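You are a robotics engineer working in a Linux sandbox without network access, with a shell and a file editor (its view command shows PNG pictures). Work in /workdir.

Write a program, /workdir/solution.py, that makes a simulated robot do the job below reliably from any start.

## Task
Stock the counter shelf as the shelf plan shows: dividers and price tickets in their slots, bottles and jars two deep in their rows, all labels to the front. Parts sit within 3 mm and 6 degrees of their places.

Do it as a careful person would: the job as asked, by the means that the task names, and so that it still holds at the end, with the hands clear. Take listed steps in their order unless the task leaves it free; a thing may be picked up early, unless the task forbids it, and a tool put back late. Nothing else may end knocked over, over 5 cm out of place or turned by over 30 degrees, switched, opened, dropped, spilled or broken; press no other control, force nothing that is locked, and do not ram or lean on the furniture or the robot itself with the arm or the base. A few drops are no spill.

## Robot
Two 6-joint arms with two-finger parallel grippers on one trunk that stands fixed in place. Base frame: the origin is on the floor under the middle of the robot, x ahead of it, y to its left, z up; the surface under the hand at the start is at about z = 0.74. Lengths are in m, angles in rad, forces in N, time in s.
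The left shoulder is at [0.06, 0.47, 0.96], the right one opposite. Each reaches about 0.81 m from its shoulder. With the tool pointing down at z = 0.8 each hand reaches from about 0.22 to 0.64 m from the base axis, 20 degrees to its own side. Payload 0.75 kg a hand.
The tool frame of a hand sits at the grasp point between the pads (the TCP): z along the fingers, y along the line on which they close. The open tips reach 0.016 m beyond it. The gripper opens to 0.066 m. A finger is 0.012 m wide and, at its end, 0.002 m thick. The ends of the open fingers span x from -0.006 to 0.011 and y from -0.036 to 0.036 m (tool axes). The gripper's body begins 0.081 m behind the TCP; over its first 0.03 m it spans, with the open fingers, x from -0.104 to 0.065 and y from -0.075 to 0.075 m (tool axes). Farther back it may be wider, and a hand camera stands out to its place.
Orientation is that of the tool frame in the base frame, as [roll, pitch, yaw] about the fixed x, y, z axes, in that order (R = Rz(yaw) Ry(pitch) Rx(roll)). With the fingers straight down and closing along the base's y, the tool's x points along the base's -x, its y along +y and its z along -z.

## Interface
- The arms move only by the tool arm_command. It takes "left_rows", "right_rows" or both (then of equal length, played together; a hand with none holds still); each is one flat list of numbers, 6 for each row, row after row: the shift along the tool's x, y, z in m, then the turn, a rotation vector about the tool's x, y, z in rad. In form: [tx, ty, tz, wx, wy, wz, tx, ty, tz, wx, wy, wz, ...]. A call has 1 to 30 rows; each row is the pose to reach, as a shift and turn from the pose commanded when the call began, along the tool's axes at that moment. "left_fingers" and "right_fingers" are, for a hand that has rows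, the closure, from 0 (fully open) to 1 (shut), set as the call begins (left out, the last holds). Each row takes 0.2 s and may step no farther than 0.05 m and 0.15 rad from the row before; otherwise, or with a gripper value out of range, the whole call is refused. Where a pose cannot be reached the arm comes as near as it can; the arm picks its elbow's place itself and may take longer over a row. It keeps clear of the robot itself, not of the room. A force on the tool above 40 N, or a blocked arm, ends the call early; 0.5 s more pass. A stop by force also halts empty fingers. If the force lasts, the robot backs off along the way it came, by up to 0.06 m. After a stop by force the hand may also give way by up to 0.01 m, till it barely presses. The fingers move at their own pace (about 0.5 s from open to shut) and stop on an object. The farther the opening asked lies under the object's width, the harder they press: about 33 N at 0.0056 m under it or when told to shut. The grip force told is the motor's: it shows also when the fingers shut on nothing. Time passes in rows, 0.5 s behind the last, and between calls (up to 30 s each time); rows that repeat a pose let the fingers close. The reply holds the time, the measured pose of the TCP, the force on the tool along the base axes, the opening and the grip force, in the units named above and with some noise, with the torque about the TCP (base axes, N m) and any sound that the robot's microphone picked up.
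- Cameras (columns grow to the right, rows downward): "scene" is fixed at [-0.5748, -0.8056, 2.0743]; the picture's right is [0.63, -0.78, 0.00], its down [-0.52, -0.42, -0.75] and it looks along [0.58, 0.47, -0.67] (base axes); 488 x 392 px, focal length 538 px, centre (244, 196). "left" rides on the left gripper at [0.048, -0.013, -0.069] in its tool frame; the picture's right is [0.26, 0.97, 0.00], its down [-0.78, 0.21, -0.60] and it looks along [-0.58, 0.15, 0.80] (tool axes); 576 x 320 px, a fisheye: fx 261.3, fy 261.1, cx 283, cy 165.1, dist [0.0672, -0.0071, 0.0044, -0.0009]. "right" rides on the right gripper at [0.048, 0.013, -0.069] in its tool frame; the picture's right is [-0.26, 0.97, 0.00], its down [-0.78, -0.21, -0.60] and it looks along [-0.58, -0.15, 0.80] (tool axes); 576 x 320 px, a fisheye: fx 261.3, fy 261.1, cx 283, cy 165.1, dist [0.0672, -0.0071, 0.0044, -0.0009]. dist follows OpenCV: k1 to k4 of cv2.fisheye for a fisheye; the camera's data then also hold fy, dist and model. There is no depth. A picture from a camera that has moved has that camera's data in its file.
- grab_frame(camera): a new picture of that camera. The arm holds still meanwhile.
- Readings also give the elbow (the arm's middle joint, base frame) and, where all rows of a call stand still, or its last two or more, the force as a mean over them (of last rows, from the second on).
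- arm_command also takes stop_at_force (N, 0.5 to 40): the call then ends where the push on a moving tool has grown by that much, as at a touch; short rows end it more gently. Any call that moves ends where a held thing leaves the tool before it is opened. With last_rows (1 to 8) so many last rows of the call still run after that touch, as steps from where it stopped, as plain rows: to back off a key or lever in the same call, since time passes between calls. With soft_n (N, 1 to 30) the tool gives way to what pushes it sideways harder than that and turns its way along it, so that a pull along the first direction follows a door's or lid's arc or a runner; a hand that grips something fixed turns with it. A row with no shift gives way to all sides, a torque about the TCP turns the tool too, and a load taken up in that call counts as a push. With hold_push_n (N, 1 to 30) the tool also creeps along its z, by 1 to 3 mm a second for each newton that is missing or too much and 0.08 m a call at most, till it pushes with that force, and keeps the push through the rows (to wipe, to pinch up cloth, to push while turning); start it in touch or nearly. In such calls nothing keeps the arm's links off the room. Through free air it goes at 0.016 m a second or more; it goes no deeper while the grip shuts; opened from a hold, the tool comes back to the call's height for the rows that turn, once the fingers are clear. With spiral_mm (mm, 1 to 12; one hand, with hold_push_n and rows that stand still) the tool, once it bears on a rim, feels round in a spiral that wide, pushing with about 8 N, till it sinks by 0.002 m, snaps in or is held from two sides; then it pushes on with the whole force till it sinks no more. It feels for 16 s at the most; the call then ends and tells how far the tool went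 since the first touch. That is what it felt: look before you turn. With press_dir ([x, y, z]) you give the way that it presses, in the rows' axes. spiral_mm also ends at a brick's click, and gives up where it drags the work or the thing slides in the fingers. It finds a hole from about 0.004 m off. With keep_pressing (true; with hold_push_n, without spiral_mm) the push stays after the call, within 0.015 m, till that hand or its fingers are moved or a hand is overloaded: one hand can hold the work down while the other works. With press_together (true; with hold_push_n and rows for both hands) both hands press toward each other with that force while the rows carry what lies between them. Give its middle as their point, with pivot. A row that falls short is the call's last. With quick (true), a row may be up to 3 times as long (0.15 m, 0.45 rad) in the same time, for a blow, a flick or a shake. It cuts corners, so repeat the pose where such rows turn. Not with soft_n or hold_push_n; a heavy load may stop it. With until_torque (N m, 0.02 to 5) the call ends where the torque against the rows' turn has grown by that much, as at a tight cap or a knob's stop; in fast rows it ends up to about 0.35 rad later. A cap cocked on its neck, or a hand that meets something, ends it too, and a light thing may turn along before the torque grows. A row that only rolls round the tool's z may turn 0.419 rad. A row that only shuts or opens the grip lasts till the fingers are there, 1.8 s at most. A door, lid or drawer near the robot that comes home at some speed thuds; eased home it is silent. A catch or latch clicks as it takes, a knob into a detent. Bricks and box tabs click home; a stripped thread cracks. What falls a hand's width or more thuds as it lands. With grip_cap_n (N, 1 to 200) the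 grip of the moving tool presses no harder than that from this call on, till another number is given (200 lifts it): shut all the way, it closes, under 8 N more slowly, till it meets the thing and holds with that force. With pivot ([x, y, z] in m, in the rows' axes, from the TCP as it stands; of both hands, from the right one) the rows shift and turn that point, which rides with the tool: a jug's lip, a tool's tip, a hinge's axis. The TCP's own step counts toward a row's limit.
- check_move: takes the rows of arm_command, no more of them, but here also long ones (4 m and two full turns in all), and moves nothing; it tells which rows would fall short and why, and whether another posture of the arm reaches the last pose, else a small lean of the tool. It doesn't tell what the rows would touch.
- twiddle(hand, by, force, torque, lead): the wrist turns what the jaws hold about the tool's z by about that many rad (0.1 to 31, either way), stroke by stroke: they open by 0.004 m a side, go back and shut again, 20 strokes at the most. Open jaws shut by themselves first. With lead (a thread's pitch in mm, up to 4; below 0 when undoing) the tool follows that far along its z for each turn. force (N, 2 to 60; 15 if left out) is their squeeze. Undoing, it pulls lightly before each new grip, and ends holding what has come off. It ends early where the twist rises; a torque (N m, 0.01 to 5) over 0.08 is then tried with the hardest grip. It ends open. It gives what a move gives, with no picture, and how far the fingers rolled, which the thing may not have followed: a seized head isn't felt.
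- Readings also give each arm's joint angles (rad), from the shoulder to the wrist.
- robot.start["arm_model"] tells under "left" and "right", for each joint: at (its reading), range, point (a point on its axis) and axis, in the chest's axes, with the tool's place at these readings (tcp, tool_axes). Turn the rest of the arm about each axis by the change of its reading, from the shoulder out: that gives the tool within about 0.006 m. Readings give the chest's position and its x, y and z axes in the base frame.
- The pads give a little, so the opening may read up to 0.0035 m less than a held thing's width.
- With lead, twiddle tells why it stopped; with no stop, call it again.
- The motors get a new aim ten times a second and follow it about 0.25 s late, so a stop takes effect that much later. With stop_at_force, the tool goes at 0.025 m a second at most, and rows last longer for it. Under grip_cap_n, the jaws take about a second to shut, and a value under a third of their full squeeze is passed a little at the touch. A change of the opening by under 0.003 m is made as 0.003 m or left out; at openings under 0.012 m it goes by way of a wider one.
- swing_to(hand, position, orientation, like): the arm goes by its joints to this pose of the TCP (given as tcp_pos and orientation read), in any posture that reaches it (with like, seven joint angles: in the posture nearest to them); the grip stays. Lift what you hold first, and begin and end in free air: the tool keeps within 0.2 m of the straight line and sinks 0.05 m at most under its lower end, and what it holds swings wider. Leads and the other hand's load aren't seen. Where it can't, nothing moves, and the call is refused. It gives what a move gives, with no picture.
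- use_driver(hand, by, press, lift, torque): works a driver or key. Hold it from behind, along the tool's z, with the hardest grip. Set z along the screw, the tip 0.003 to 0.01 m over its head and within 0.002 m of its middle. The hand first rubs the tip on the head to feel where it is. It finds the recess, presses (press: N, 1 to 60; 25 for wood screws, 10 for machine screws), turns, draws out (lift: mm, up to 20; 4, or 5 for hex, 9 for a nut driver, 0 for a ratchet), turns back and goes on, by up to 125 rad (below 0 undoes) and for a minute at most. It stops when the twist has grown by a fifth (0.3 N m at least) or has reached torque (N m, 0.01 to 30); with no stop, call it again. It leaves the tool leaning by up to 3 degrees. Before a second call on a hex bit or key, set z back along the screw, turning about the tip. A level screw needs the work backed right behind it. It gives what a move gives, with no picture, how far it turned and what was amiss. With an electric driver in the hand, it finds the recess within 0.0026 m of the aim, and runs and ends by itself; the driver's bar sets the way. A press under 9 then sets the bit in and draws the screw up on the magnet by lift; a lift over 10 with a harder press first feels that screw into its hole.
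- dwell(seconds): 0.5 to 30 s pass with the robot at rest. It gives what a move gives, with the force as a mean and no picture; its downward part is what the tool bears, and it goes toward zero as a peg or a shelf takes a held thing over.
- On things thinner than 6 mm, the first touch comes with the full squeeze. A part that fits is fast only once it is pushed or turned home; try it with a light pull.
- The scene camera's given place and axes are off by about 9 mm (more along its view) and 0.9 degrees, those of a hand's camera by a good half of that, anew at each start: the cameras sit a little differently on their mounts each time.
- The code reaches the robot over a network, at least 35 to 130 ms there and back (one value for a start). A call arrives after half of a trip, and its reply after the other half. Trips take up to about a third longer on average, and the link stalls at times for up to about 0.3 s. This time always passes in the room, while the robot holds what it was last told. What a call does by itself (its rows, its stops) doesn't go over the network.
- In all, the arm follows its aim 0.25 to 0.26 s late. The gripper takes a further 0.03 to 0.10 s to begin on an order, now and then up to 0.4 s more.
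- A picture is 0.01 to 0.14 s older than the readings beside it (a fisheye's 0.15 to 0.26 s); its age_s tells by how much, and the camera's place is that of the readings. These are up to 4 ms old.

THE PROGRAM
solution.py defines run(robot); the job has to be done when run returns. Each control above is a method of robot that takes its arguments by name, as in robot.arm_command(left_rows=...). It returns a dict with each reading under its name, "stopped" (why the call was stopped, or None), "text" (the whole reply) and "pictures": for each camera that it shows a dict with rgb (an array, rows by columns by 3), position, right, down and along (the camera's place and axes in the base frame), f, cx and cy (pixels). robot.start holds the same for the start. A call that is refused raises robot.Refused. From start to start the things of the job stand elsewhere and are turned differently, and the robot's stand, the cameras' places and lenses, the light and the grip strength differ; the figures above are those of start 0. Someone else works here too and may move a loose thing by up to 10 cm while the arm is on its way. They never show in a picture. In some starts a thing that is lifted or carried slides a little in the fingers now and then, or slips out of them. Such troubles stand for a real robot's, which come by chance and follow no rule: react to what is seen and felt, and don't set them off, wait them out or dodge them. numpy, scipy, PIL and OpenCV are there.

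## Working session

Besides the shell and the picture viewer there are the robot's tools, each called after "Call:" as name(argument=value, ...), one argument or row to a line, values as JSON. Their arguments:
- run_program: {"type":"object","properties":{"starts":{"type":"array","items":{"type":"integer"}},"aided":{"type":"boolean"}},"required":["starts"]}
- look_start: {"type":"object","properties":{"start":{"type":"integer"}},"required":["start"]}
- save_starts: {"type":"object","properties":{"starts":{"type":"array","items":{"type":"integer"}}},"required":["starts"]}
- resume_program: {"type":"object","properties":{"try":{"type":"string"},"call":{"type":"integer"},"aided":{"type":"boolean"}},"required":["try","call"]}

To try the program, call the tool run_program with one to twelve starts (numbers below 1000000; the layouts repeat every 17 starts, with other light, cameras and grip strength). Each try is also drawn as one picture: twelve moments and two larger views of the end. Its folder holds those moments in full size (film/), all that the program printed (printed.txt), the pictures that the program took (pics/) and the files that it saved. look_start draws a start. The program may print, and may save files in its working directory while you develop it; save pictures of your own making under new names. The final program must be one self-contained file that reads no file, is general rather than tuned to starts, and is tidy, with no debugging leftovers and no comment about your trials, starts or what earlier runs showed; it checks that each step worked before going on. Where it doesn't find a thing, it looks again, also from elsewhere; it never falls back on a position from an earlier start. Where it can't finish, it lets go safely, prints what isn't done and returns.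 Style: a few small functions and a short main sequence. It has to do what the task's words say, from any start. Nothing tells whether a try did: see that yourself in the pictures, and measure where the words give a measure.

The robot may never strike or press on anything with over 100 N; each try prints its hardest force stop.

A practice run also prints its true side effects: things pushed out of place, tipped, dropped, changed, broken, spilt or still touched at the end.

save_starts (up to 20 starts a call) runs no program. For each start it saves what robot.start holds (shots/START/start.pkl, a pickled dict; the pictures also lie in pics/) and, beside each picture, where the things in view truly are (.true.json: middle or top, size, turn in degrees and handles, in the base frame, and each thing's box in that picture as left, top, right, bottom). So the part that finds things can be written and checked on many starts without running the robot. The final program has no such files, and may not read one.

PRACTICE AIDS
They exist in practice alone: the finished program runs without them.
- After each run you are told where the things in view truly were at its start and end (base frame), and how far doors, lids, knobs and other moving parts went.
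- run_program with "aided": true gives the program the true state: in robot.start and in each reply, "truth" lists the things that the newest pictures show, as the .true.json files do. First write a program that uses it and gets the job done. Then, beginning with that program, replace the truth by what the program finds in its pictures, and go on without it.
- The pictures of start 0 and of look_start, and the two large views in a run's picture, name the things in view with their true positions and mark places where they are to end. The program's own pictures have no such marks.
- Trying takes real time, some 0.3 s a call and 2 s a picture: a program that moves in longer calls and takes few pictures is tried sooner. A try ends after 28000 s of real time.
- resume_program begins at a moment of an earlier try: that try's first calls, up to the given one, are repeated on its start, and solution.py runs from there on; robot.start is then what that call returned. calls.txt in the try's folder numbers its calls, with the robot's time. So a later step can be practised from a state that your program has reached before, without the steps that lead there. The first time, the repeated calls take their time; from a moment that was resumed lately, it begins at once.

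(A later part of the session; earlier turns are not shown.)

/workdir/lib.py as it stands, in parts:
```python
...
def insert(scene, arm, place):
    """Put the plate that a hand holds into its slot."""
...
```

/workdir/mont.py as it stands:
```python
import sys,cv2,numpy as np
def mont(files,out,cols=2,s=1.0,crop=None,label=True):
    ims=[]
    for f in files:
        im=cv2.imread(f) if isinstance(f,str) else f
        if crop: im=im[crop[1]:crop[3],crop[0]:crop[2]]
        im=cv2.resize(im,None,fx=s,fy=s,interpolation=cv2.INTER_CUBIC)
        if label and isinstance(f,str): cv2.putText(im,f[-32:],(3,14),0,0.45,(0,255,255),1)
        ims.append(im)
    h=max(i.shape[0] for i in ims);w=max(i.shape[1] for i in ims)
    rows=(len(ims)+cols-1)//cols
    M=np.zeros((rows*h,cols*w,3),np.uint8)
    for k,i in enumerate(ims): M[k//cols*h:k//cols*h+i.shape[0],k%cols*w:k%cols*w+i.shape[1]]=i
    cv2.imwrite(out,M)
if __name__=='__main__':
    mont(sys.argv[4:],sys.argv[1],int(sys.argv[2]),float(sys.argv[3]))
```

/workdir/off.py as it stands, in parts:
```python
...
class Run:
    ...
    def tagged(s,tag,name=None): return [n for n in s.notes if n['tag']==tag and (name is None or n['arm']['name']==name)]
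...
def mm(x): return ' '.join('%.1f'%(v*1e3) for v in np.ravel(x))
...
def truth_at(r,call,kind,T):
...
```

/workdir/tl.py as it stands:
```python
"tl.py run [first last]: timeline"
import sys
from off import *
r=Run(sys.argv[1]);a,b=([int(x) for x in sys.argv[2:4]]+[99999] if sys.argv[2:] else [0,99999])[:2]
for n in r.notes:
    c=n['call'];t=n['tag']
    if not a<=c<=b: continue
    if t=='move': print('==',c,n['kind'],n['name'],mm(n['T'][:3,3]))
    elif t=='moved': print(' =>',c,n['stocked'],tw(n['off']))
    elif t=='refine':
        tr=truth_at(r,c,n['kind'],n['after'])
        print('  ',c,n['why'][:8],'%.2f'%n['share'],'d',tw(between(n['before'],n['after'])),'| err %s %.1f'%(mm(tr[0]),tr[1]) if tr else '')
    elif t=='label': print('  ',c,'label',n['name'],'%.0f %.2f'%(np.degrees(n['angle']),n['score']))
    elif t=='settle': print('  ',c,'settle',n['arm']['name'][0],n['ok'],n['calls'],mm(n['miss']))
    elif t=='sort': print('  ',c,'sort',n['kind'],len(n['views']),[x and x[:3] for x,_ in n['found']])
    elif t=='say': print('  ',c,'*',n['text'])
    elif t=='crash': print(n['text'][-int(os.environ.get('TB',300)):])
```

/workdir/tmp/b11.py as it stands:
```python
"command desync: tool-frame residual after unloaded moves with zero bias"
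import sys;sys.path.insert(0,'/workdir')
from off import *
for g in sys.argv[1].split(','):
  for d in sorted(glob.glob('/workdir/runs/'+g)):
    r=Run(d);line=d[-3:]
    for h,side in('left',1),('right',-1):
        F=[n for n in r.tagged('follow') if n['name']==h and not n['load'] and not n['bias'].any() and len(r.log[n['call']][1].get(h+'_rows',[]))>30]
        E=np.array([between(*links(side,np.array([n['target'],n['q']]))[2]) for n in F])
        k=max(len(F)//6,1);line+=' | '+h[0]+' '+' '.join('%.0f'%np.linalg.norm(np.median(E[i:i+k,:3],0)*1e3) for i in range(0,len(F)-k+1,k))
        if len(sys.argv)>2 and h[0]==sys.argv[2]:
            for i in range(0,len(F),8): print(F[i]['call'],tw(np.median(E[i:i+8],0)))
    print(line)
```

```bash
cd /workdir && export OMP_NUM_THREADS=1 OPENBLAS_NUM_THREADS=1; python3 tmp/b11.py 022_start87 r | tail -6; for a in "89 108 128" "89 168 196" "96 128 146" "95 196 240"; do set -- $a; echo "--- $a"; python3 tl.py 022_start$1 $2 $3 | cut -c1-200; done; python3 - <<'E'
from off import *
r=Run('022_start89')
for i in 124,181:
    nm,a,rep=r.log[i];print(i,len(a['right_rows'])//6,rep['right_joint angles'],[l[:250] for l in rep['text'].split('\n') if 'reach' in l])
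E
```

```text
438 -0.2 -0.3 -1.0/-0.0 -0.3 0.1
554 -0.5 -0.2 -1.7/-0.1 0.0 -0.0
654 -0.5 0.4 -2.0/0.1 0.0 -0.3
766 -1.7 -0.6 -2.0/0.0 -0.1 -0.2
833 -0.3 0.5 0.0/-0.1 -0.3 -0.2
t87 | l 0 1 0 1 1 1 | r 1 1 1 1 2 3
--- 89 108 128
   109 take 0.87 d 0.7 -0.0 -0.0/-0.2 -0.0 -0.1 | err 1.0 0.6 0.3 0.3
   112 settle l True 2 -0.0 0.8 0.2
   120 inspect 0.72 d 1.8 0.0 2.6/0.0 -0.4 0.0 | err 0.3 0.1 1.2 -0.2
 => 124 False 236.8 -5.2 127.2/-0.1 -0.0 89.8
   124 * TROUBLE the right arm has stopped: out of reach @move_plate>hand_over>take>line>trace>follow>send
--- 89 168 196
   168 settle l True 1 0.4 0.1 -2.1
   177 inspect 0.71 d 2.3 0.0 2.3/0.0 -0.4 0.0 | err -0.5 -0.1 1.9 -0.3
 => 181 False 237.4 -5.7 125.3/-0.6 -0.1 89.7
   181 * TROUBLE the right arm has stopped: out of reach @move_plate>hand_over>take>line>trace>follow>send
== 186 Divider None -147.5 125.7 944.5
   190 inspect 0.34 d 0.0 0.0 0.0/-0.0 0.0 -0.0 | err 0.3 0.2 2.1 -0.3
 => 190 False 235.6 -7.2 130.1/0.2 -0.0 89.7
   190 * TROUBLE the divider is not seen where it should be @move_plate>hand_over>inspect>refine
== 192 Divider None -145.6 127.5 951.2
   196 inspect 0.56 d 0.0 0.0 -0.6/-0.0 0.3 0.0 | err -0.3 -0.5 1.3 -0.2
--- 96 128 146
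   128 insert 0.86 d 0.4 0.6 -1.1/0.0 1.0 0.3 | err -1.0 -0.5 0.7 0.3
 => 128 True -0.7 -0.4 0.7/-0.2 0.2 0.3
== 128 Divider None 8.6 416.9 809.6
   128 * pick l tilt 20 heading -2 cam under
   133 take 0.77 d -2.4 0.3 -0.3/0.3 0.0 -0.1 | err -3.8 0.2 -0.7 0.2
   136 settle l True 2 0.4 -1.3 -0.8
   142 inspect 0.45 d 0.0 0.0 0.0/0.0 -0.0 0.0 | err 0.8 1.2 1.8 -0.2
 => 142 False 293.0 146.9 127.8/-0.2 0.1 89.8
   142 * TROUBLE the divider is not seen where it should be @move_plate>hand_over>inspect>refine
== 144 Divider None -203.6 -26.9 946.4
--- 95 196 240
   198 * slide r True 11
   199 insert 0.78 d -1.7 0.0 3.0/-0.0 -2.7 -0.0 | err -0.8 0.5 2.5 0.1
   204 inspect 0.91 d 1.6 0.0 -1.7/0.0 4.7 0.0 | err 0.1 0.4 0.6 -0.1
   206 settle r True 1 -0.0 0.2 1.3
   216 * slide r True 12
   217 insert 0.68 d -1.6 0.0 3.1/-0.0 -2.9 -0.0 | err -0.6 -0.1 3.3 0.0
   222 inspect 0.90 d 1.7 0.0 -2.9/0.0 3.5 0.0 | err -0.4 -0.1 0.5 -0.3
   224 settle r True 1 0.0 0.4 -0.5
   233 * slide r True 11
   234 insert 0.71 d -1.1 0.0 3.1/-0.0 -1.8 -0.0 | err -0.2 0.2 2.9 0.2
 => 235 False -0.2 1.1 35.5/0.2 -2.1 0.2
   235 * TROUBLE the divider does not go into its slot @move_plate>insert
== 237 Divider None 90.3 -40.8 863.8
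   240 inspect 0.90 d 1.1 0.0 -2.0/0.0 3.3 0.0 | err 0.2 -0.2 0.7 0.1
124 7 [0.894, 0.325, 0.0, 1.574, 0.407, 0.881, -0.939] ['right hand out of reach, approached as far as the arm can: row 6 (row 6: the arm would meet the other arm; short by 0.012 m and 0.0 rad)']
181 7 [0.894, 0.337, 0.0, 1.587, 0.421, 0.859, -0.949] ['right hand out of reach, approached as far as the arm can: row 6 (row 6: the arm would meet the other arm; short by 0.004 m and 0.0 rad)']
```

```bash
cd /workdir && export OMP_NUM_THREADS=1 OPENBLAS_NUM_THREADS=1 && cat > tmp/b12.py <<'E'
"review accuracy for containers"
import sys;sys.path.insert(0,'/workdir')
from off import *
R=[]
for d in sorted(glob.glob('/workdir/runs/'+sys.argv[1])):
    r=Run(d);o=[]
    for n in r.tagged('refine'):
        if n['why']=='review' and n['kind'] in('Jar','Bottle'):
            tr=truth_at(r,n['call'],n['kind'],n['after']);P=np.round((n['after'][:2,3]-(.055,0))/(.07,.08))*(.07,.08)+(.055,0)
            ok=tr and np.linalg.norm(tr[0])<.012;est=n['after'][:2,3]-P
            if ok: R.append((n['kind']=='Jar',*tr[0][:2]*1e3,*(n['before']-n['after'])[:2,3]*1e3+tr[0][:2]*1e3,n['share']))
            if np.linalg.norm(est)>.0022 or n['share']<.5 or ok and np.linalg.norm(est-tr[0][:2])>.0024: o.append('%s@%d %.2f put %s seen %s true %s;'%(n['kind'][0],n['call'],n['share'],mm(n['before'][:2,3]-P),mm(est),mm(est-tr[0][:2]) if ok else '?'))
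    print(d[-3:],len([n for n in r.tagged('look') if n['why']=='review']),*o)
R=np.array(R)
for k in 0,1:
    x=R[R[:,0]==k,1:];print('BJ'[k],len(x),'review err, put err, share',x.mean(0).round(2),x.std(0).round(2),x[:,-1].min())
E
python3 tmp/b12.py '022*'
```

```text
100 8
101 8
t85 16 B@877 0.84 put -1.8 0.1 seen -2.3 -0.8 true -2.1 -0.0;
t87 8
t88 8
t89 16 B@1079 0.74 put -1.4 -1.0 seen -3.1 -2.0 true -3.0 -1.1; B@1130 0.70 put -1.5 0.6 seen -2.2 -0.5 true -1.9 1.0;
t92 8
t93 8
t95 16 B@879 0.80 put 0.8 -1.1 seen 0.3 -2.3 true 1.0 -1.1; J@879 0.66 put -0.3 -2.3 seen -0.9 -3.4 true 0.0 -3.0; B@1088 0.77 put -0.2 -1.8 seen -0.7 -2.2 true -1.0 -2.1; J@1088 0.71 put -0.2 -2.5 seen -0.6 -3.0 true -0.0 -3.0;
t96 16 B@1118 0.60 put 1.2 -1.8 seen 1.4 -1.9 true 1.0 -0.9; J@1118 0.67 put 0.7 -1.7 seen 0.9 -2.1 true 1.0 -2.0; J@1118 0.77 put -0.2 0.9 seen -1.2 1.9 true -1.0 1.0;
t97 16 J@1488 0.74 put -0.6 1.2 seen 6.8 1.1 true 7.0 1.0;
t99 8
B 68 review err, put err, share [-0.16 -0.46 -0.08 -0.19  0.77] [0.4  0.55 0.61 0.58 0.07] 0.6021505376344086
J 61 review err, put err, share [-0.19  0.02 -0.18 -0.08  0.73] [0.41 0.39 1.09 0.61 0.05] 0.6124401913875598
```

```bash
cd /workdir; wc -l src/*.py; cat src/c_arm.py
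```

```text
  197 src/a_geometry.py
  113 src/b_view.py
  333 src/c_arm.py
  195 src/d_shelf.py
  194 src/e_things.py
   42 src/f_aLabels.py
  139 src/f_containers.py
  126 src/g_scene.py
  149 src/h_plan.py
  225 src/i_moves.py
  169 src/j_main.py
 1882 total
# ---------------------------------------------------------------- an arm

OPEN, PAD, ELBOW_ROOM, SHOULDER_TORQUE = .066, np.array([.004, 0, .011]), .014, 15
# Balls (x, y, z, radius) in the tool frame: along a finger's two ridges and its knuckle, and in the left hand's body.
FINGER_BALLS = np.array([(x, 1 + .22 * d, 15 - d, 1.5 + .2 * d) for d in (0, 3, 7, 12, 18, 25, 34, 45, 58)
                         for x in (8, -.14 * d)] + [(17, 14, -53, 13), (10, 14, -70, 14), (-13, 14, -62, 14)]) / 1000
HAND_BALLS = np.array([(0, y, -102, 26) for y in (-54, -27, 0, 27, 54)] + [(52, -13, -82, 15), (36, -13, -95, 13)]
                      + [(-80, y, -118, 27) for y in (-14, 14)] + [(-48, 0, -125, 26), (0, 0, -150, 42), (0, 0, -200, 45)]) / 1000
# The trunk in the base frame: its bar, and the two shoulders on it.
TRUNK = [block((-.3, -.62, 0), (.177, .62, .84))] + [solid for side in (1, -1) for solid in (
    block((-.1, .4 * side, 0), (.162, .54 * side, .9)), column(.08, -.2, .06, pose(shoulder(side))))]


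def hand_balls(opening, side):
    return (np.vstack([*both_fingers(FINGER_BALLS[:, :3], opening), HAND_BALLS[:, :3] * (1, side, 1)]),
            np.r_[FINGER_BALLS[:, 3], FINGER_BALLS[:, 3], HAND_BALLS[:, 3]])


def comfort(q):
    """How far joint angles keep from their limits, a straight elbow and a straight wrist; -1 out of reach."""
    margins = np.concatenate([q - LIMITS[0] - .08, LIMITS[1] - q - (.08, .04, .08, .08, .08, .08), (q[..., 2:3] - ELBOW_BEND - .18) * .45, q[..., 4:5] - .18], -1)
    return np.nan_to_num(margins.min(-1), nan=-1)


def smooth(path):
    ease = comfort(path)
    return ease.min() > min(-.07, ease[0] - .05) and abs(np.diff(path, axis=0)).max() < .3


class Arm:
    """One arm with its calibration. q is what the motors read, T the true place of the tool, hold the load's place in it."""

    def __init__(self, robot, name):
        self.robot, self.name, self.side = robot, name, 1 if name == 'left' else -1
        self.base, self.offset = np.eye(4), np.zeros(6)
        along, right = unit(np.array([-.577, .153 * self.side, .802])), np.array([.256 * self.side, .967, 0])
        right = unit(right - along * (right @ along))
        self.mount = pose((.048, -.013 * self.side, -.0695), np.c_[right, np.cross(along, right), along])
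        self.heading, self.bias = np.ones(6), np.zeros(6)
        self.other = self.load = self.hold = self.open_view = None
        self.stopped = False
        self.read(robot.start)
        self.command = self.target = self.q

    def read(self, reply):
        """Take the readings; the finer reading of the TCP smooths the encoders' steps."""
        q = np.delete(reply[self.name + '_joint angles'], 2)
        at = np.array(reply[self.name + '_tcp_pos'])
        self.q = q + solve(lambda d: (links(self.side, q + d)[2][:3, 3] - at) / .00015, [.0006] * 6, rounds=1, outlier=1e3)[0]
        self.opening = reply[self.name + '_opening']
        if self.load:
            self.load.T = self.T @ self.hold

    def hear(self, reply):
        """Take the readings of both arms, since one that rests still creeps."""
        self.other.read(reply)
        self.read(reply)

    def tool(self, q):
        return self.base @ links(self.side, q + self.offset)[2]

    @property
    def T(self):
        return self.tool(self.q)

    @property
    def shoulder(self):
        return apply(self.base, shoulder(self.side))

    def home(self, R=None):
        """The posture with the hand before its shoulder, pointing down or with these axes."""
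        T = self.base @ pose((.24, .47 * self.side, 1.06), aim(0, 0))
        return self.joints(T if R is None else pose(T[:3, 3], R))

    def joints(self, T):
        return inverse_kinematics(self.side, inv(self.base) @ T) - self.offset

    def drawn_in(self, T, stretch=.595):
        """Tool poses moved level toward the shoulder as far as it takes to bring them within reach."""
        w = T[..., :3, 3] - HAND * T[..., :3, 2] - self.shoulder
        out = np.hypot(w[..., 0], w[..., 1])
        too_far = np.maximum(out - np.sqrt(np.maximum(stretch ** 2 - w[..., 2] ** 2, 0)), 0)
        return shifted(T, -w * (1, 1, 0) * (too_far / out)[..., None])

    def raised(self, T, height):
        """Joint angles for a tool pose, with only the shoulder lifted by this height."""
        return self.joints(T) - np.eye(6)[1] * height / np.hypot(*(T[:2, 3] - self.shoulder[:2]))

    def balls(self, q, opening):
        """Middles and radii of balls that fill the forearm, the fingers and the hand."""
        elbow, _, tool = (self.base @ T for T in links(self.side, q + self.offset))
        forearm = apply(elbow, np.outer(np.linspace(.05, FOREARM, 7), Z))
        local, radii = hand_balls(opening, self.side)
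        return np.concatenate([forearm, apply(tool, local)], -2), np.r_[[.04] * 7, radii]

    def solids(self, q=None, opening=None, room=0):
        balls = self.balls(self.q if q is None else q, self.opening if opening is None else opening)
        return [ball(middle, radius + room) for middle, radius in zip(*balls)]

    def clearance(self, q, opening, solids, load=None):
        """The room between the arm and the solids or the trunk. The load's pose is given in the tool frame."""
        solids = [*solids, *((self.base @ T, half, radius) for T, half, radius in TRUNK)]
        room = gap(*self.balls(q, opening), solids)
        for points in map(skin, load.solids() if load else ()):
            room = np.minimum(room, gap(apply(self.tool(q), points), np.zeros(len(points)), solids))
        return room

    def overload(self, q, load):
        """By how much the torque on the shoulder passes what it can lift, in N m; it can still hold and lower more."""
        reaches = [np.linalg.norm(T[..., :2, 3] - shoulder(self.side)[:2], axis=-1) for T in links(self.side, q)]
        return 10.8 * reaches[0] + 13.7 * reaches[1] + (5.9 + load.WEIGHT) * reaches[2] - SHOULDER_TORQUE

    def spared(self, path, load):
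        """A path on which an overloaded shoulder never has to rise. The load goes the same way, but the hand swings round it,
        so that the elbow lifts."""
        if not load or not load.HEAVY:
            return path
        lean = np.maximum.accumulate(np.where(self.overload(path, load) > 0, path[:, 1], -np.inf))
        spare, path = path[:, 1] < lean, path.copy()
        if spare.any():
            T, lean = self.tool(path[spare]), lean[spare] + self.offset[1] + ELBOW_BEND
            axis, wrist = (T @ load.T)[:, :3, 3] - self.shoulder, T[:, :3, 3] - HAND * T[:, :3, 2] - self.shoulder
            out = UPPER_ARM * np.sin(lean) + np.sqrt((FOREARM ** 2 - (wrist[:, 2] - UPPER_ARM * np.cos(lean)) ** 2).clip(0))
            far, lever = axis[:, :2] @ (1, 1j), (axis - wrist)[:, :2] @ (1, 1j)
            angle = np.arccos(((abs(far) ** 2 + abs(lever) ** 2 - out ** 2) / (2 * abs(far * lever))).clip(-1, 1))
            now, pivot = np.angle(lever / far), pose(axis + self.shoulder)
            path[spare] = self.joints(pivot @ pose((0, 0, 0), turn(2, np.copysign(angle, now[0]) - now)) @ inv(pivot) @ T)
        return path

    def look(self):
        return View(self.robot.grab_frame(camera=self.name)['pictures'][self.name], self)

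    def lag(self, q, heading):
        """By how much joints that move this way rest off their command, from friction and weight."""
        out = np.hypot(*(links(self.side, q)[1][:2, 3] - shoulder(self.side)[:2]))
        rising = np.array([.002, .012 + .066 * out, .016, .002, .002, .003])
        falling = np.array([-.002, .004, .001, -.001, -.002, -.003])
        torque = -jacobian(lambda q: self.tool(q)[2:3, 3], q)[1][0] * self.load.WEIGHT if self.load else 0
        return np.where(heading < 0, rising, falling) + torque * np.array([0, .008, 0, .035, .02, 0]) + self.bias

    def swing(self, q):
        """Go by the joints; from then on the pose that the robot holds as commanded is known."""
        T = links(self.side, q)[2]
        try:
            self.hear(self.robot.swing_to(hand=self.name, position=T[:3, 3].tolist(), like=np.insert(q, 2, 0).tolist(),
                                          orientation=Rotation.from_matrix(T[:3, :3]).as_euler('xyz').tolist()))
        except self.robot.Refused as refusal:
            raise Trouble(f'the {self.name} arm cannot swing: {refusal}')
        self.command, self.target, self.stopped = q, self.q, False

    def send(self, commands, opening=None):
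        """Play joint commands as rows, putting in more rows where a step would be too long."""
        rows, options = [self.command], {}
        for q in commands:
            step = between(*links(self.side, np.array([rows[-1], q]))[2])
            count = int(max(np.linalg.norm(step[:3]) / .04, np.linalg.norm(step[3:]) / .12)) + 1
            rows += list(np.linspace(rows[-1], q, count + 1)[1:])
        if opening is not None:
            options[self.name + '_fingers'] = float(np.clip(1 - opening / OPEN, 0, 1))
        for first in range(0, len(rows) - 1, 30):
            poses = links(self.side, np.array(rows[first:first + 31]))[2]
            options[self.name + '_rows'] = between(poses[0], poses[1:]).ravel().tolist()
            reply = self.robot.arm_command(**options)
            self.hear(reply)
            self.command = rows[first + len(poses) - 1]
            if reply['stopped'] or 'out of reach' in reply['text']:
                self.command, self.target, self.stopped = self.q, self.q, True
                raise Trouble(f'the {self.name} arm has stopped: {reply["stopped"] or "out of reach"}')

    def grip(self, opening):
        self.send([self.command] * 2, opening)

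    def relax(self):
        """Take any push off, by commands that keep the joints just where they rest."""
        self.target = self.q
        self.send([self.q - self.lag(self.q, np.outer((1, -1), np.ones(6))).mean(0)] * 2)

    def holds(self, thing):
        return abs(self.opening - thing.GRIPPED) < .002 + .05 * thing.GRIPPED

    def in_hand(self):
        """The load, with its pose given in the tool frame."""
        return self.load and type(self.load)(self.hold)

    def follow(self, path, pressing=False):
        """Lead the joints along a path, with each command set ahead by the joint's lag. A pressing arm keeps its shoulder's weight on."""
        commands, before = [], self.target
        for q in path:
            moving = abs(q - before) > .001
            self.heading = np.where(moving, np.sign(q - before), self.heading)
            self.heading[1] = 1 if pressing else self.heading[1]
            before = np.where(moving, q, before)
            commands.append(q - self.lag(q, self.heading))
        self.target = path[-1]
        self.send(commands + commands[-1:])

    def straight(self, q, goal):
        """Joint angles along the tool's straight way from q to a pose."""
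        start = self.tool(q)
        step = between(start, goal)
        t = np.linspace(0, 1, int(max(np.linalg.norm(step[:3]) / .005, np.linalg.norm(step[3:]) / .03)) + 2)[:, None]
        return self.joints(start @ pose(t * step[:3], Rotation.from_rotvec(t * step[3:]).as_matrix()))

    def paced(self, path, pace):
        """The path in rows that each move the tool by about pace."""
        T = self.tool(path)
        step = between(T[:-1], T[1:])
        size = np.max([np.linalg.norm(step[:, :3], axis=1), np.linalg.norm(step[:, 3:], axis=1) / 3, abs(np.diff(path, axis=0)).max(1) / 4], 0)
        length = np.r_[0, np.cumsum(size + 1e-9)]
        at = np.linspace(0, length[-1], int(length[-1] / pace) + 2)[1:]
        return np.stack([np.interp(at, length, joint) for joint in path.T], 1)

    def trace(self, path, pace, pressing=False):
        if np.isnan(path).any():
            raise Trouble(f'the {self.name} arm does not reach that far')
        self.follow(self.paced(path, pace), pressing)

    def line(self, goal, pace=.012, pressing=False):
        self.trace(self.straight(self.target, goal), pace, pressing)

    def ease(self, q, pace):
        """Go to a posture nearby, with all joints moving evenly."""
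        self.follow(self.paced(np.array([self.target, q]), pace))

    def upward(self, q, height, load):
        return self.spared(self.straight(q, self.drawn_in(shifted(self.tool(q), Z * height), .604)), load)

    def rise(self, height):
        self.trace(self.upward(self.target, height, self.in_hand()), .005)

    def miss(self, target, point):
        """How far a point of the tool frame rests off the arc on which the shoulder lowers it through its place, and how far above."""
        now, there, lower = apply(self.tool(np.array([self.q, target, target + np.eye(6)[1] * .001])), [point])[:, 0]
        return now - there - (lower - there) * (1, 1, 0) * (now - there)[2] / (lower - there)[2]

    def settle(self, target, point, within, tries=5):
        """Rest with a point of the tool frame at its place for these joint angles. Joints stick, so each try starts afresh from above."""
        goal = self.tool(target)
        back = self.joints(self.drawn_in(shifted(goal, Z * .008), .604)) - target
        back[2:] = np.copysign(np.maximum(abs(back[2:]), .014), back[2:])
        for attempt in range(tries + 1):
            if attempt:
                self.follow([target + back * s for s in (1, 1, .7, .45, .25, .1, 0)])
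            else:
                self.ease(target, .004)
            miss = self.miss(target, point)
            if np.linalg.norm(miss / within) < 1:
                return
            if attempt and np.linalg.norm(miss) > .012:
                raise Trouble(f'the {self.name} hand is held up by something')
            self.bias = self.bias + .5 * (self.q - target).clip(-.02, .02)

    def levelled(self, path):
        """A path with the wrist set so that what is upright at its start stays upright."""
        T = self.tool(path)
        up = T[:, :3, :3] @ T[0, 2, :3]
        swing = unit(np.cross(up, Z) + 1e-12) * np.arccos(up[:, 2:].clip(-1, 1))
        R = Rotation.from_rotvec(swing - np.linspace(0, 1, len(path))[:, None] * swing[-1]).as_matrix() @ T[:, :3, :3]
        return self.joints(pose(T[:, :3, 3] + HAND * (R[:, :, 2] - T[:, :3, 2]), R))

    def across(self, start, goal, load):
        """The joints' even way between two postures, with a load kept level; a light one only if the wrist allows it."""
        path = np.linspace(start, goal, 40)
        level = self.levelled(path) if load else path
        return path if load and not load.HEAVY and not smooth(level) else level

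    def direct_route(self, start, goal, solids, opening, load):
        """Legs of a clear way between two postures: up, back or aside, then across, and down again."""
        ends = self.tool(np.array([start, goal]))
        margins = np.minimum(self.clearance(np.array([start, goal]), opening, solids, load) - .004, .018)
        out = (ends[:, :3, 3] - self.shoulder) * (1, 1, 0)
        inward = unit(out) * np.linalg.norm(out, axis=1).min() - out
        for aside, height in lattice((0, .08 * self.side), np.arange(ends[:, 2, 3].min(), 1.25, .025)):
            for back, stretch in (0, .602), (0, .56), (0, .5), (-.07 * ends[:, :3, 2], .58), (inward, .602):
                tops = self.drawn_in(shifted(ends, np.outer(np.maximum(height - ends[:, 2, 3], 0), Z) + back + aside * Y), stretch)
                up, down = self.straight(start, tops[0]), self.straight(goal, tops[1])[::-1]
                if smooth(up) and smooth(down):
                    path = np.vstack([up, self.across(up[-1], down[0], load), down])
                    path = self.spared(path, load) if smooth(path) else path
                    legs = np.split(path, [len(up), -len(down)])
                    if smooth(path) and abs(path[-1] - goal).max() < .02 and all(
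                            self.clearance(legs[k], opening, solids, load).min() > margin for k, margin in ((1, .018), (0, margins[0]), (2, margins[1]))):
                        return [leg for leg in legs if np.ptp(leg, axis=0).max() > .01] or [np.array([start, goal])]
        return None

    def route(self, start, goal, solids, opening=OPEN, load=None):
        """Legs of a clear way between two postures, by way of home where need be; None if there is none."""
        if np.isnan([start, goal]).any():
            return None
        legs = self.direct_route(start, goal, solids, opening, load)
        if legs:
            return legs
        home = self.home(self.tool(start)[:3, :3] if load else None)
        legs = comfort(home) > 0 and self.direct_route(start, home, solids, opening, load)
        rest = legs and self.direct_route(home, goal, solids, opening, load)
        return legs + rest if rest else None

    def way_to(self, goal, solids):
        return self.route(self.target, goal, solids, self.opening, self.in_hand())

    def go(self, goal, solids):
        """Go to a posture by a clear way, more slowly with a load."""
        legs = self.way_to(goal, solids)
        if legs is None:
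            raise Trouble(f'the {self.name} arm finds no clear way')
        self.bias = np.zeros(6)
        self.follow(np.vstack([np.vstack([self.paced(leg, .024 if self.load else .036), leg[-1]]) for leg in legs]))

    def face(self, marks, toward, reach, solids):
        """Go where the camera shows the marks past the fingers, as nearly as can be from this far off in the direction toward.
        Tells whether there is such a place."""
        choices = lattice(np.radians(np.arange(-180, 180, 12)), np.radians(np.arange(0, 111, 10)), np.radians([0, 90, 180, 270]),
                          (-.3, -.08, .15), (.8, 1, 1.25, 1.6, 2.1))
        R = aim(*choices[:, :3].T)
        camera = R @ self.mount[:3, :3]
        back = -camera @ turn(0, -choices[:, 3])[:, :, 2:]
        eyes = np.mean(marks, 0) + back[..., 0] * reach * choices[:, 4:]
        q = self.joints(pose(eyes - R @ self.mount[:3, 3], R))
        cost = (3 * ((back[..., 0] - unit(np.array(toward, float))) ** 2).sum(1) + abs(np.log(choices[:, 4])) + .3 * abs(choices[:, 3] + .08)
                + .05 * abs(q - self.q).sum(1) + .1 * np.maximum(abs(q[:, 3]) - 1.5, 0))
        fit = np.flatnonzero(comfort(q) > 0)
        fit = fit[np.argsort(cost[fit])][:2000]
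        fit = fit[self.clearance(q[fit], OPEN, solids) > .022]
        shown = self.open_view.sees(self.open_view.project((marks - eyes[fit, None]) @ camera[fit], np.eye(4)))
        screens = [solid for solid in solids if solid[1].any() and distance(marks, solid).min() > 0]
        shown &= ~hidden(eyes[fit, None], marks, screens + self.other.solids())
        for k in fit[np.argsort(cost[fit] - 3 * shown.mean(1))][:12]:
            if self.route(self.target, q[k], solids):
                if self.opening < OPEN - .003:
                    self.grip(OPEN)
                self.go(q[k], solids)
                return True
        return False
```

```bash
cd /workdir; cat src/i_moves.py src/j_main.py
```

```text
# ---------------------------------------------------------------- moves

LEVEL_TWISTS = lattice(*[np.linspace(-.008, .008, 17)] * 2, [0], [0], [0], np.radians(np.arange(-4, 5)))
PLANE_TWISTS = lattice(np.linspace(-.012, .012, 17), [0], np.linspace(-.012, .012, 17), [0], np.radians(np.arange(-10, 11)), [0])


def slid(hold, toward):
    """A hold after as much of the change toward another as a load can make by sliding and turning between the pads."""
    pad = pose(PAD)
    return nudge(pad, between(pad, toward @ inv(hold) @ pad) * (1, 0, 1, 0, 1, 0)) @ inv(pad) @ hold


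def refine(scene, thing, views, frame=None):
    """Fit a thing's pose afresh: as one that stands, or as one that slides and turns in the xz plane of a frame."""
    solids, holder = UNDERFOOT + scene.goods(thing), scene.holder(thing)
    frame = holder.T @ pose(PAD) if holder else frame
    frame, twists, spread = (thing.T, LEVEL_TWISTS, thing.STANDING) if frame is None else (frame, PLANE_TWISTS, thing.HELD)
    T, share = thing.track(views, solids, frame, spread, thing.search(views, solids, frame, twists))
    if share < .45:
        raise Trouble(f'the {thing} is not seen where it should be')
    if holder:
        hold = slid(holder.hold, inv(holder.T) @ T)
        if np.linalg.norm(thing.marks(hold) - thing.marks(holder.hold), axis=1).max() > thing.PLAY:
            holder.hold = hold
    thing.T = holder.T @ holder.hold if holder else T


def read_label(scene, thing, views):
    """Set a container's name and the turn about its axis from its label; in a hand, only if that turn is well off."""
    solids, holder = UNDERFOOT + scene.goods(thing), scene.holder(thing)
    if holder or not thing.label_read:
        thing.identify(views, solids)
    angle, score = thing.read_label(views, solids)
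    if score > (.55 if thing.label_read and not holder and abs(angle) < .2 else .72):
        thing.label_read = True
        if abs(angle) > .17 or not holder:
            thing.T = thing.T @ upright(0, 0, 0, angle)
            if holder:
                holder.hold = inv(holder.T) @ thing.T


def look_again(scene, thing, arm):
    """Pictures of a thing in or under this hand: the other hand's, and its own unless that shows the thing edge-on."""
    return [scene.anchored(hand.look()) for hand in (arm.other, arm)[:1 if isinstance(thing, Plate) else 2]]


def inspect(scene, arm, place=None, tools=()):
    """Let the other hand look at the load from the side, and fit where it sits in the fingers. That hand keeps clear of
    the place where the load is to go, and of the tool poses that this will take."""
    thing, other = arm.load, arm.other
    later = thing.solids(place) + [solid for T in tools for solid in arm.solids(arm.joints(arm.drawn_in(T, .604)), thing.OPENING, ELBOW_ROOM)]
    side = arm.T[:3, 1] * np.sign(arm.T[:3, 1] @ (other.shoulder - thing.T[:3, 3] - .3 * X))
    toward = side + (-.5, 0, .5) + np.random.default_rng(thing.failures).normal(0, .35, 3) * bool(thing.failures)
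    if not other.face(np.vstack([thing.marks(), thing.marks(place)[::2]]), toward, .1 + thing.HEIGHT / 2, scene.obstacles(other) + later):
        raise Trouble(f'the {other.name} arm finds no place to look from')
    views = look_again(scene, thing, arm)
    refine(scene, thing, views)
    return views


def take(scene, arm, thing, grasp):
    """Close a hand on a thing, after one more look from just before it if it stands free."""
    arm.grip(thing.OPENING)
    arm.go(arm.joints(backed_off(thing.T @ grasp)), scene.obstacles(arm, 0))
    if not scene.holder(thing):
        refine(scene, thing, [arm.look()])
    arm.line(thing.T @ grasp)
    arm.settle(arm.target, PAD, (.0015, .0015, .003), 3)
    arm.grip(0)
    if not arm.holds(thing):
        raise Trouble(f'the {arm.name} hand has not caught the {thing}')
    arm.load, arm.hold = thing, slid(inv(grasp), inv(arm.T) @ thing.T)


def pick(scene, arm, thing, grasp):
    scene.park(arm.other)
    take(scene, arm, thing, grasp)
    arm.rise(thing.LIFT)


def carry(scene, arm, T):
    """Bring the load to this pose."""
    scene.park(arm.other)
    arm.go(arm.joints(arm.drawn_in(T @ inv(arm.hold), .604)), scene.obstacles(arm))


def release(arm, away=None):
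    """Open a hand and draw it back, or shift it by away."""
    thing, arm.load, T = arm.load, None, arm.T
    arm.relax()
    arm.grip(thing.OPENING)
    arm.line(arm.drawn_in(backed_off(T) if away is None else shifted(T, away), .604), .008)


def hand_over(scene, giver, place, passes):
    """Pass a plate to the other hand, which takes it as suits its slot and the hand-overs that are to follow."""
    thing, taker, (grasps, costs) = giver.load, giver.other, grasps_of(giver.load)
    carry(scene, giver, meeting_place(scene))
    inspect(scene, giver)
    costs = taking_costs(giver, giver.q, thing, thing.T, grasps, onward_costs(scene, taker, thing, place, passes, grasps, costs))
    if costs.min() == np.inf:
        raise Trouble(f'the {taker.name} hand cannot take the {thing} over')
    take(scene, taker, thing, grasps[costs.argmin()])
    release(giver, .08 * giver.side * Y + .015 * Z)


def bear_down(arm, tool, point, deepest):
    """Lower a point of the tool frame through its place till it bears on something with a few newtons, or is this deep."""
    free = arm.miss(arm.target, point)[2]
    for depth in np.arange(-.001, deepest + .008, .0015):
        arm.follow([arm.raised(tool, -depth)])
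        trailing = arm.miss(arm.target, point)[2]
        if trailing > max(free, 0) + .0025 or depth - trailing > deepest:
            break


def slide_in(arm, slot):
    """Lower one corner of a plate into a slot. If it lands on the rim, sweep it across with the arm's upright joint alone, which keeps
    the pressure on, till it drops in. Then draw it to the slot's end, lower the other corner and push. Tells whether it went in."""
    thing = arm.load
    tool, corner, along = entry(thing, slot, arm.hold, thing.DIP)
    axes, dip = np.array([along, slot[:3, 1], -Z]), thing.DIP * thing.LENGTH

    def corner_now():
        return axes @ (apply(arm.T, corner) - apply(tool, corner))

    def move(to, pace=.002, tool=tool, pressing=False):
        arm.line(shifted(tool, to @ axes), pace, pressing)
        return corner_now()[2]

    arm.line(shifted(tool, Z * .01))
    arm.settle(arm.raised(tool, .003), corner, abs(slot[:3, :3]) @ (.002, .0007, .002), 3)
    bear_down(arm, tool, corner, .003)
    lever = axes[1] @ np.cross(Z, slot[:3, 3] - arm.shoulder) * -arm.side
    for aside in .002, -.002, .004, -.004:
        if corner_now()[2] < .002:
            arm.ease(arm.target + ((aside - corner_now()[1]) / lever, .001, 0, 0, 0, 0), .0008)
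    along, aside, depth = corner_now()
    if depth < .001 or move((along, aside, .6 * dip + .001), pressing=True) < .0025:
        return False
    move((thing.INSET + .0025, aside, .6 * dip + .002))
    move((thing.INSET + .002, aside, dip + .003))
    move((thing.INSET + .001, aside, thing.SUNK + .004), .003, entry(thing, slot, arm.hold, 0)[0])
    return thing.off(slot) < 1


def insert(scene, arm, place):
    """Put the plate that a hand holds into its slot."""
    thing = arm.load
    slot = min(thing.ways(place), key=lambda slot: slot_strain(scene, arm, thing, slot, inv(arm.hold)[None])[0])
    for _ in range(3):
        carry(scene, arm, lifted(thing, slot))
        seated = slot @ inv(arm.hold)
        inspect(scene, arm, slot, (entry(thing, slot, arm.hold, thing.DIP)[0], seated, backed_off(seated)))
        if slide_in(arm, slot):
            refine(scene, thing, look_again(scene, thing, arm))
            if thing.off(place) < 1:
                release(arm)
                return refine(scene, thing, look_again(scene, thing, arm), thing.T)
        arm.rise(thing.LIFT)
    raise Trouble(f'the {thing} does not go into its slot')


def touch_down(arm, tool, foot):
    """Lower a point of the tool frame onto the floor where this tool pose puts it, and rest it there."""
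    arm.line(shifted(tool, Z * .014), .008)
    arm.settle(arm.raised(tool, .005), foot, (.001, .001, .003))
    for depth in .005, .008, .011:
        arm.ease(arm.raised(tool, -depth), .0015)
        if apply(arm.T, foot)[2] < apply(tool, foot)[2] + .002:
            break


def lower(arm, tool):
    """Stand the load down with this tool pose, again if its foot comes down amiss, and let go. The joints give outward as
    the load lands, so the aim is a little short."""
    thing, foot = arm.load, apply(arm.hold, (0, 0, -arm.load.HEIGHT))
    place = apply(tool, foot)
    tool = shifted(tool, .0006 * unit((arm.shoulder - place) * (1, 1, 0)))
    arm.line(arm.drawn_in(lifted(thing, tool), .604))
    for _ in range(3):
        touch_down(arm, tool, foot)
        miss = (apply(arm.T, foot) - place) * (1, 1, 0)
        if np.linalg.norm(miss) < .0013 or arm.overload(arm.q, thing) > 1:
            break
        tool = shifted(tool, -.5 * miss.clip(-.002, .002))
    standing = upright(*apply(arm.T, foot)[:2], thing.target[2, 3], yaw_of(thing.T))
    release(arm)
    thing.T = standing


def standing_pose(scene, arm, place):
    """The tool's pose that stands the load on a place: upright and with its label as the place asks, as nearly as the arm can."""
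    thing = arm.load
    swing, as_it_hangs = lattice(np.radians(np.arange(-14, 15)), (0, 1)).T
    R = turn(2, swing) @ np.where(as_it_hangs[:, None, None], thing.T[:3, :3], turn(2, yaw_of(thing.T)))
    tools = pose(place[:3, 3] + .001 * Z + (R[:, :, 2] - Z) * thing.HEIGHT, R) @ inv(arm.hold)
    leans = arm.joints(np.array([tools, lifted(thing, tools)]))[..., 1].min(0)
    unfit = (strain(arm, tools, thing, FIXTURES + scene.goods(thing)) > 1) | (arm.overload(arm.q, thing) > 0) & (leans < arm.target[1] - .01)
    wrong = abs(wrap(yaw_of(inv(place) @ thing.T) + swing))
    return tools[np.argmin(np.where(unfit, 9 + abs(swing) - as_it_hangs, wrong + .04 * as_it_hangs))]


def set_down(scene, arm, place):
    """Stand a container on a place, and see how it stands."""
    thing = arm.load
    carry(scene, arm, lifted(thing, place))
    standing = place @ inv(arm.hold)
    read_label(scene, thing, inspect(scene, arm, place, (standing, backed_off(standing))))
    lower(arm, standing_pose(scene, arm, place))
    views = look_again(scene, thing, arm)
    refine(scene, thing, views)
    read_label(scene, thing, views)


def put_away(scene, arm):
    """Give up on a load: bring it over its place if that can be done, lower it till it bears, and let go."""
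    thing = arm.load
    with suppress(Trouble):
        carry(scene, arm, lifted(thing, thing.target))
    while arm.T[2, 3] < arm.tool(arm.target)[2, 3] + .01:
        arm.line(shifted(arm.tool(arm.target), -.006 * Z), .003)
    release(arm)


# ---------------------------------------------------------------- the job

KINDS, ROUNDS, STEPS_PER_THING, PATIENCE = (Divider, Ticket, Bottle, Jar), 3, 7, 3


def next_place(scene, thing):
    for place in thing.places():
        if scene.vacant(place, thing):
            return place
    raise Trouble(f'no place is free for the {thing}')


def look_closely(scene, thing):
    """Fit a standing container and read its label, from as many sides as it takes."""
    arm = scene.nearest(thing.T[:3, 3])
    scene.park(arm.other)
    for toward in (-1, 0, .6), (-.7, -.7, .6), (-.7, .7, .6):
        if not thing.label_read and arm.face(thing.marks(), toward, .1 + thing.HEIGHT / 2, scene.obstacles(arm)):
            views = [arm.look()]
            refine(scene, thing, views)
            read_label(scene, thing, views)


def move_plate(scene, thing):
    """Bring a divider or a ticket into its slot. Tells whether it sits there."""
    thing.target = next_place(scene, thing)
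    if scene.holder(thing) or thing.off(thing.target) > 1:
        arm, grasp, passes = plan_plate(scene, thing, thing.target)
        if not arm.load:
            pick(scene, arm, thing, grasp)
        for left in reversed(range(passes)):
            hand_over(scene, scene.holder(thing), thing.target, left)
        insert(scene, scene.holder(thing), thing.target)
    return thing.off(thing.target) <= 1


def stands_right(scene, thing, spare=.5):
    """Whether a container stands within what is allowed with this share to spare; less is asked for with each try at its place."""
    return thing.label_read and thing.off(next_place(scene, thing)) < 1 - max(spare - .07 * thing.tries, min(spare, .1))


def move_container(scene, thing):
    """Take a bottle or a jar one move toward its place. Tells whether it stands there."""
    if not scene.holder(thing):
        if not thing.label_read:
            look_closely(scene, thing)
        if stands_right(scene, thing):
            return True
        try:
            arm, grasp, thing.target = plan_container(scene, thing, next_place(scene, thing))
        except Trouble:
            if stands_right(scene, thing, 0):
                return True
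            raise
        if not on_shelf(thing.T) and all(np.linalg.norm(p - thing.T[:3, 3]) > .02 for p in scene.vacated):
            scene.vacated.append(thing.T[:3, 3])
        pick(scene, arm, thing, grasp)
    set_down(scene, scene.holder(thing), thing.target)
    thing.tries += thing.off(next_place(scene, thing)) < 2
    return stands_right(scene, thing)


def get_clear(scene, arm):
    """Bring a hand that may be in touch with something into free air. A hand that has lost its load opens."""
    if arm.load and not arm.holds(arm.load):
        arm.load = None
    if arm.load:
        arm.rise(max(arm.load.SHELVED + arm.load.LIFT - arm.load.T[2, 3], .015 * arm.stopped))
    elif arm.stopped or arm.clearance(arm.q, arm.opening, scene.goods()) < .008:
        arm.grip(min(arm.opening + .016, OPEN))
        arm.line(arm.drawn_in(backed_off(arm.tool(arm.target)), .604), .008)
    if arm.stopped:
        arm.swing(arm.q)


def recover(scene, thing, give_up):
    """After a step that did not work: keep the thing in the hand, or else count it as lost, so that it is looked for again."""
    for arm in sorted(scene.arms, key=lambda arm: arm.load is not None):
        with suppress(Trouble):
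            get_clear(scene, arm)
            if arm.load and give_up:
                put_away(scene, arm)
    for arm in scene.arms * 2:
        if not arm.load:
            with suppress(Trouble):
                get_clear(scene, arm)
                scene.park(arm)
    if thing and not scene.holder(thing):
        scene.lose(thing)


def next_thing(scene, kind, failures):
    """What is in a hand, else what is on the shelf but not yet right, else the front one in the supply; another after failures."""
    waiting = sorted((thing for thing in scene.known(kind) if not thing.stocked), key=lambda thing: thing.T[0, 3] - on_shelf(thing.T))
    choice = [thing for thing in waiting if scene.holder(thing)] or waiting
    return choice[failures // 2 % len(choice)] if choice else None


def stock(scene, kind):
    """Bring the things of one kind to their places, trying again in other ways whatever does not work."""
    failures, scene.vacated = 0, []
    for steps_left in reversed(range(kind.COUNT * STEPS_PER_THING)):
        thing = None
        try:
            if not any(arm.load for arm in scene.arms) and (failures or not next_thing(scene, kind, 0)):
                scene.search(kind)
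            thing = next_thing(scene, kind, failures)
            if thing is None or failures > 2 * PATIENCE:
                return
            thing.failures = failures
            thing.stocked = move_plate(scene, thing) if isinstance(thing, Plate) else move_container(scene, thing)
            failures *= not thing.stocked
        except Trouble as trouble:
            report(trouble)
            failures += 1
            recover(scene, thing, failures > PATIENCE or not steps_left)


def review(scene):
    """Look over the shelf from several sides; what is not well in its place has to be stocked again."""
    views = []
    for arm in scene.arms:
        scene.park(arm.other)
        marks = lattice((0, DEPTH / 2, DEPTH), np.linspace(-.06, .19, 6) * arm.side, (.82, .9))
        for toward in (-.7, 0, 1), (0, 0, 1), (-.3, .8 * arm.side, 1), (-1, -.5 * arm.side, .8):
            if arm.face(marks, toward, .24, scene.obstacles(arm)):
                views.append(scene.anchored(arm.look()))
    for thing in scene.known((Ticket, Container)):
        put = thing.T
        if thing.stocked and sum(len(thing.visible_edges(view, put, UNDERFOOT + scene.goods(thing))) for view in views) > 30:
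            try:
                refine(scene, thing, views)
                thing.label_read = thing.off(put) < 1.4
                thing.stocked = min(map(thing.off, thing.places())) < .8
            except Trouble:
                scene.lose(thing)


def shortfall(scene, kind):
    return kind.COUNT - sum(thing.stocked for thing in scene.known(kind))


def report(trouble):
    print(trouble)


def run(robot):
    scene = Scene(robot)
    try:
        scene.prepare()
        for kind in KINDS:
            scene.survey(kind)
        for rounds_left in reversed(range(ROUNDS)):
            for kind in KINDS:
                stock(scene, kind)
            if rounds_left:
                review(scene)
            if not any(shortfall(scene, kind) for kind in KINDS):
                break
        for arm in scene.arms:
            scene.park(arm)
    except Trouble as trouble:
        report(trouble)
        recover(scene, None, True)
    for kind in KINDS:
        if shortfall(scene, kind):
            print(f'Not done: {shortfall(scene, kind)} of the {kind.COUNT} {kind.__name__.lower()}s.')
```

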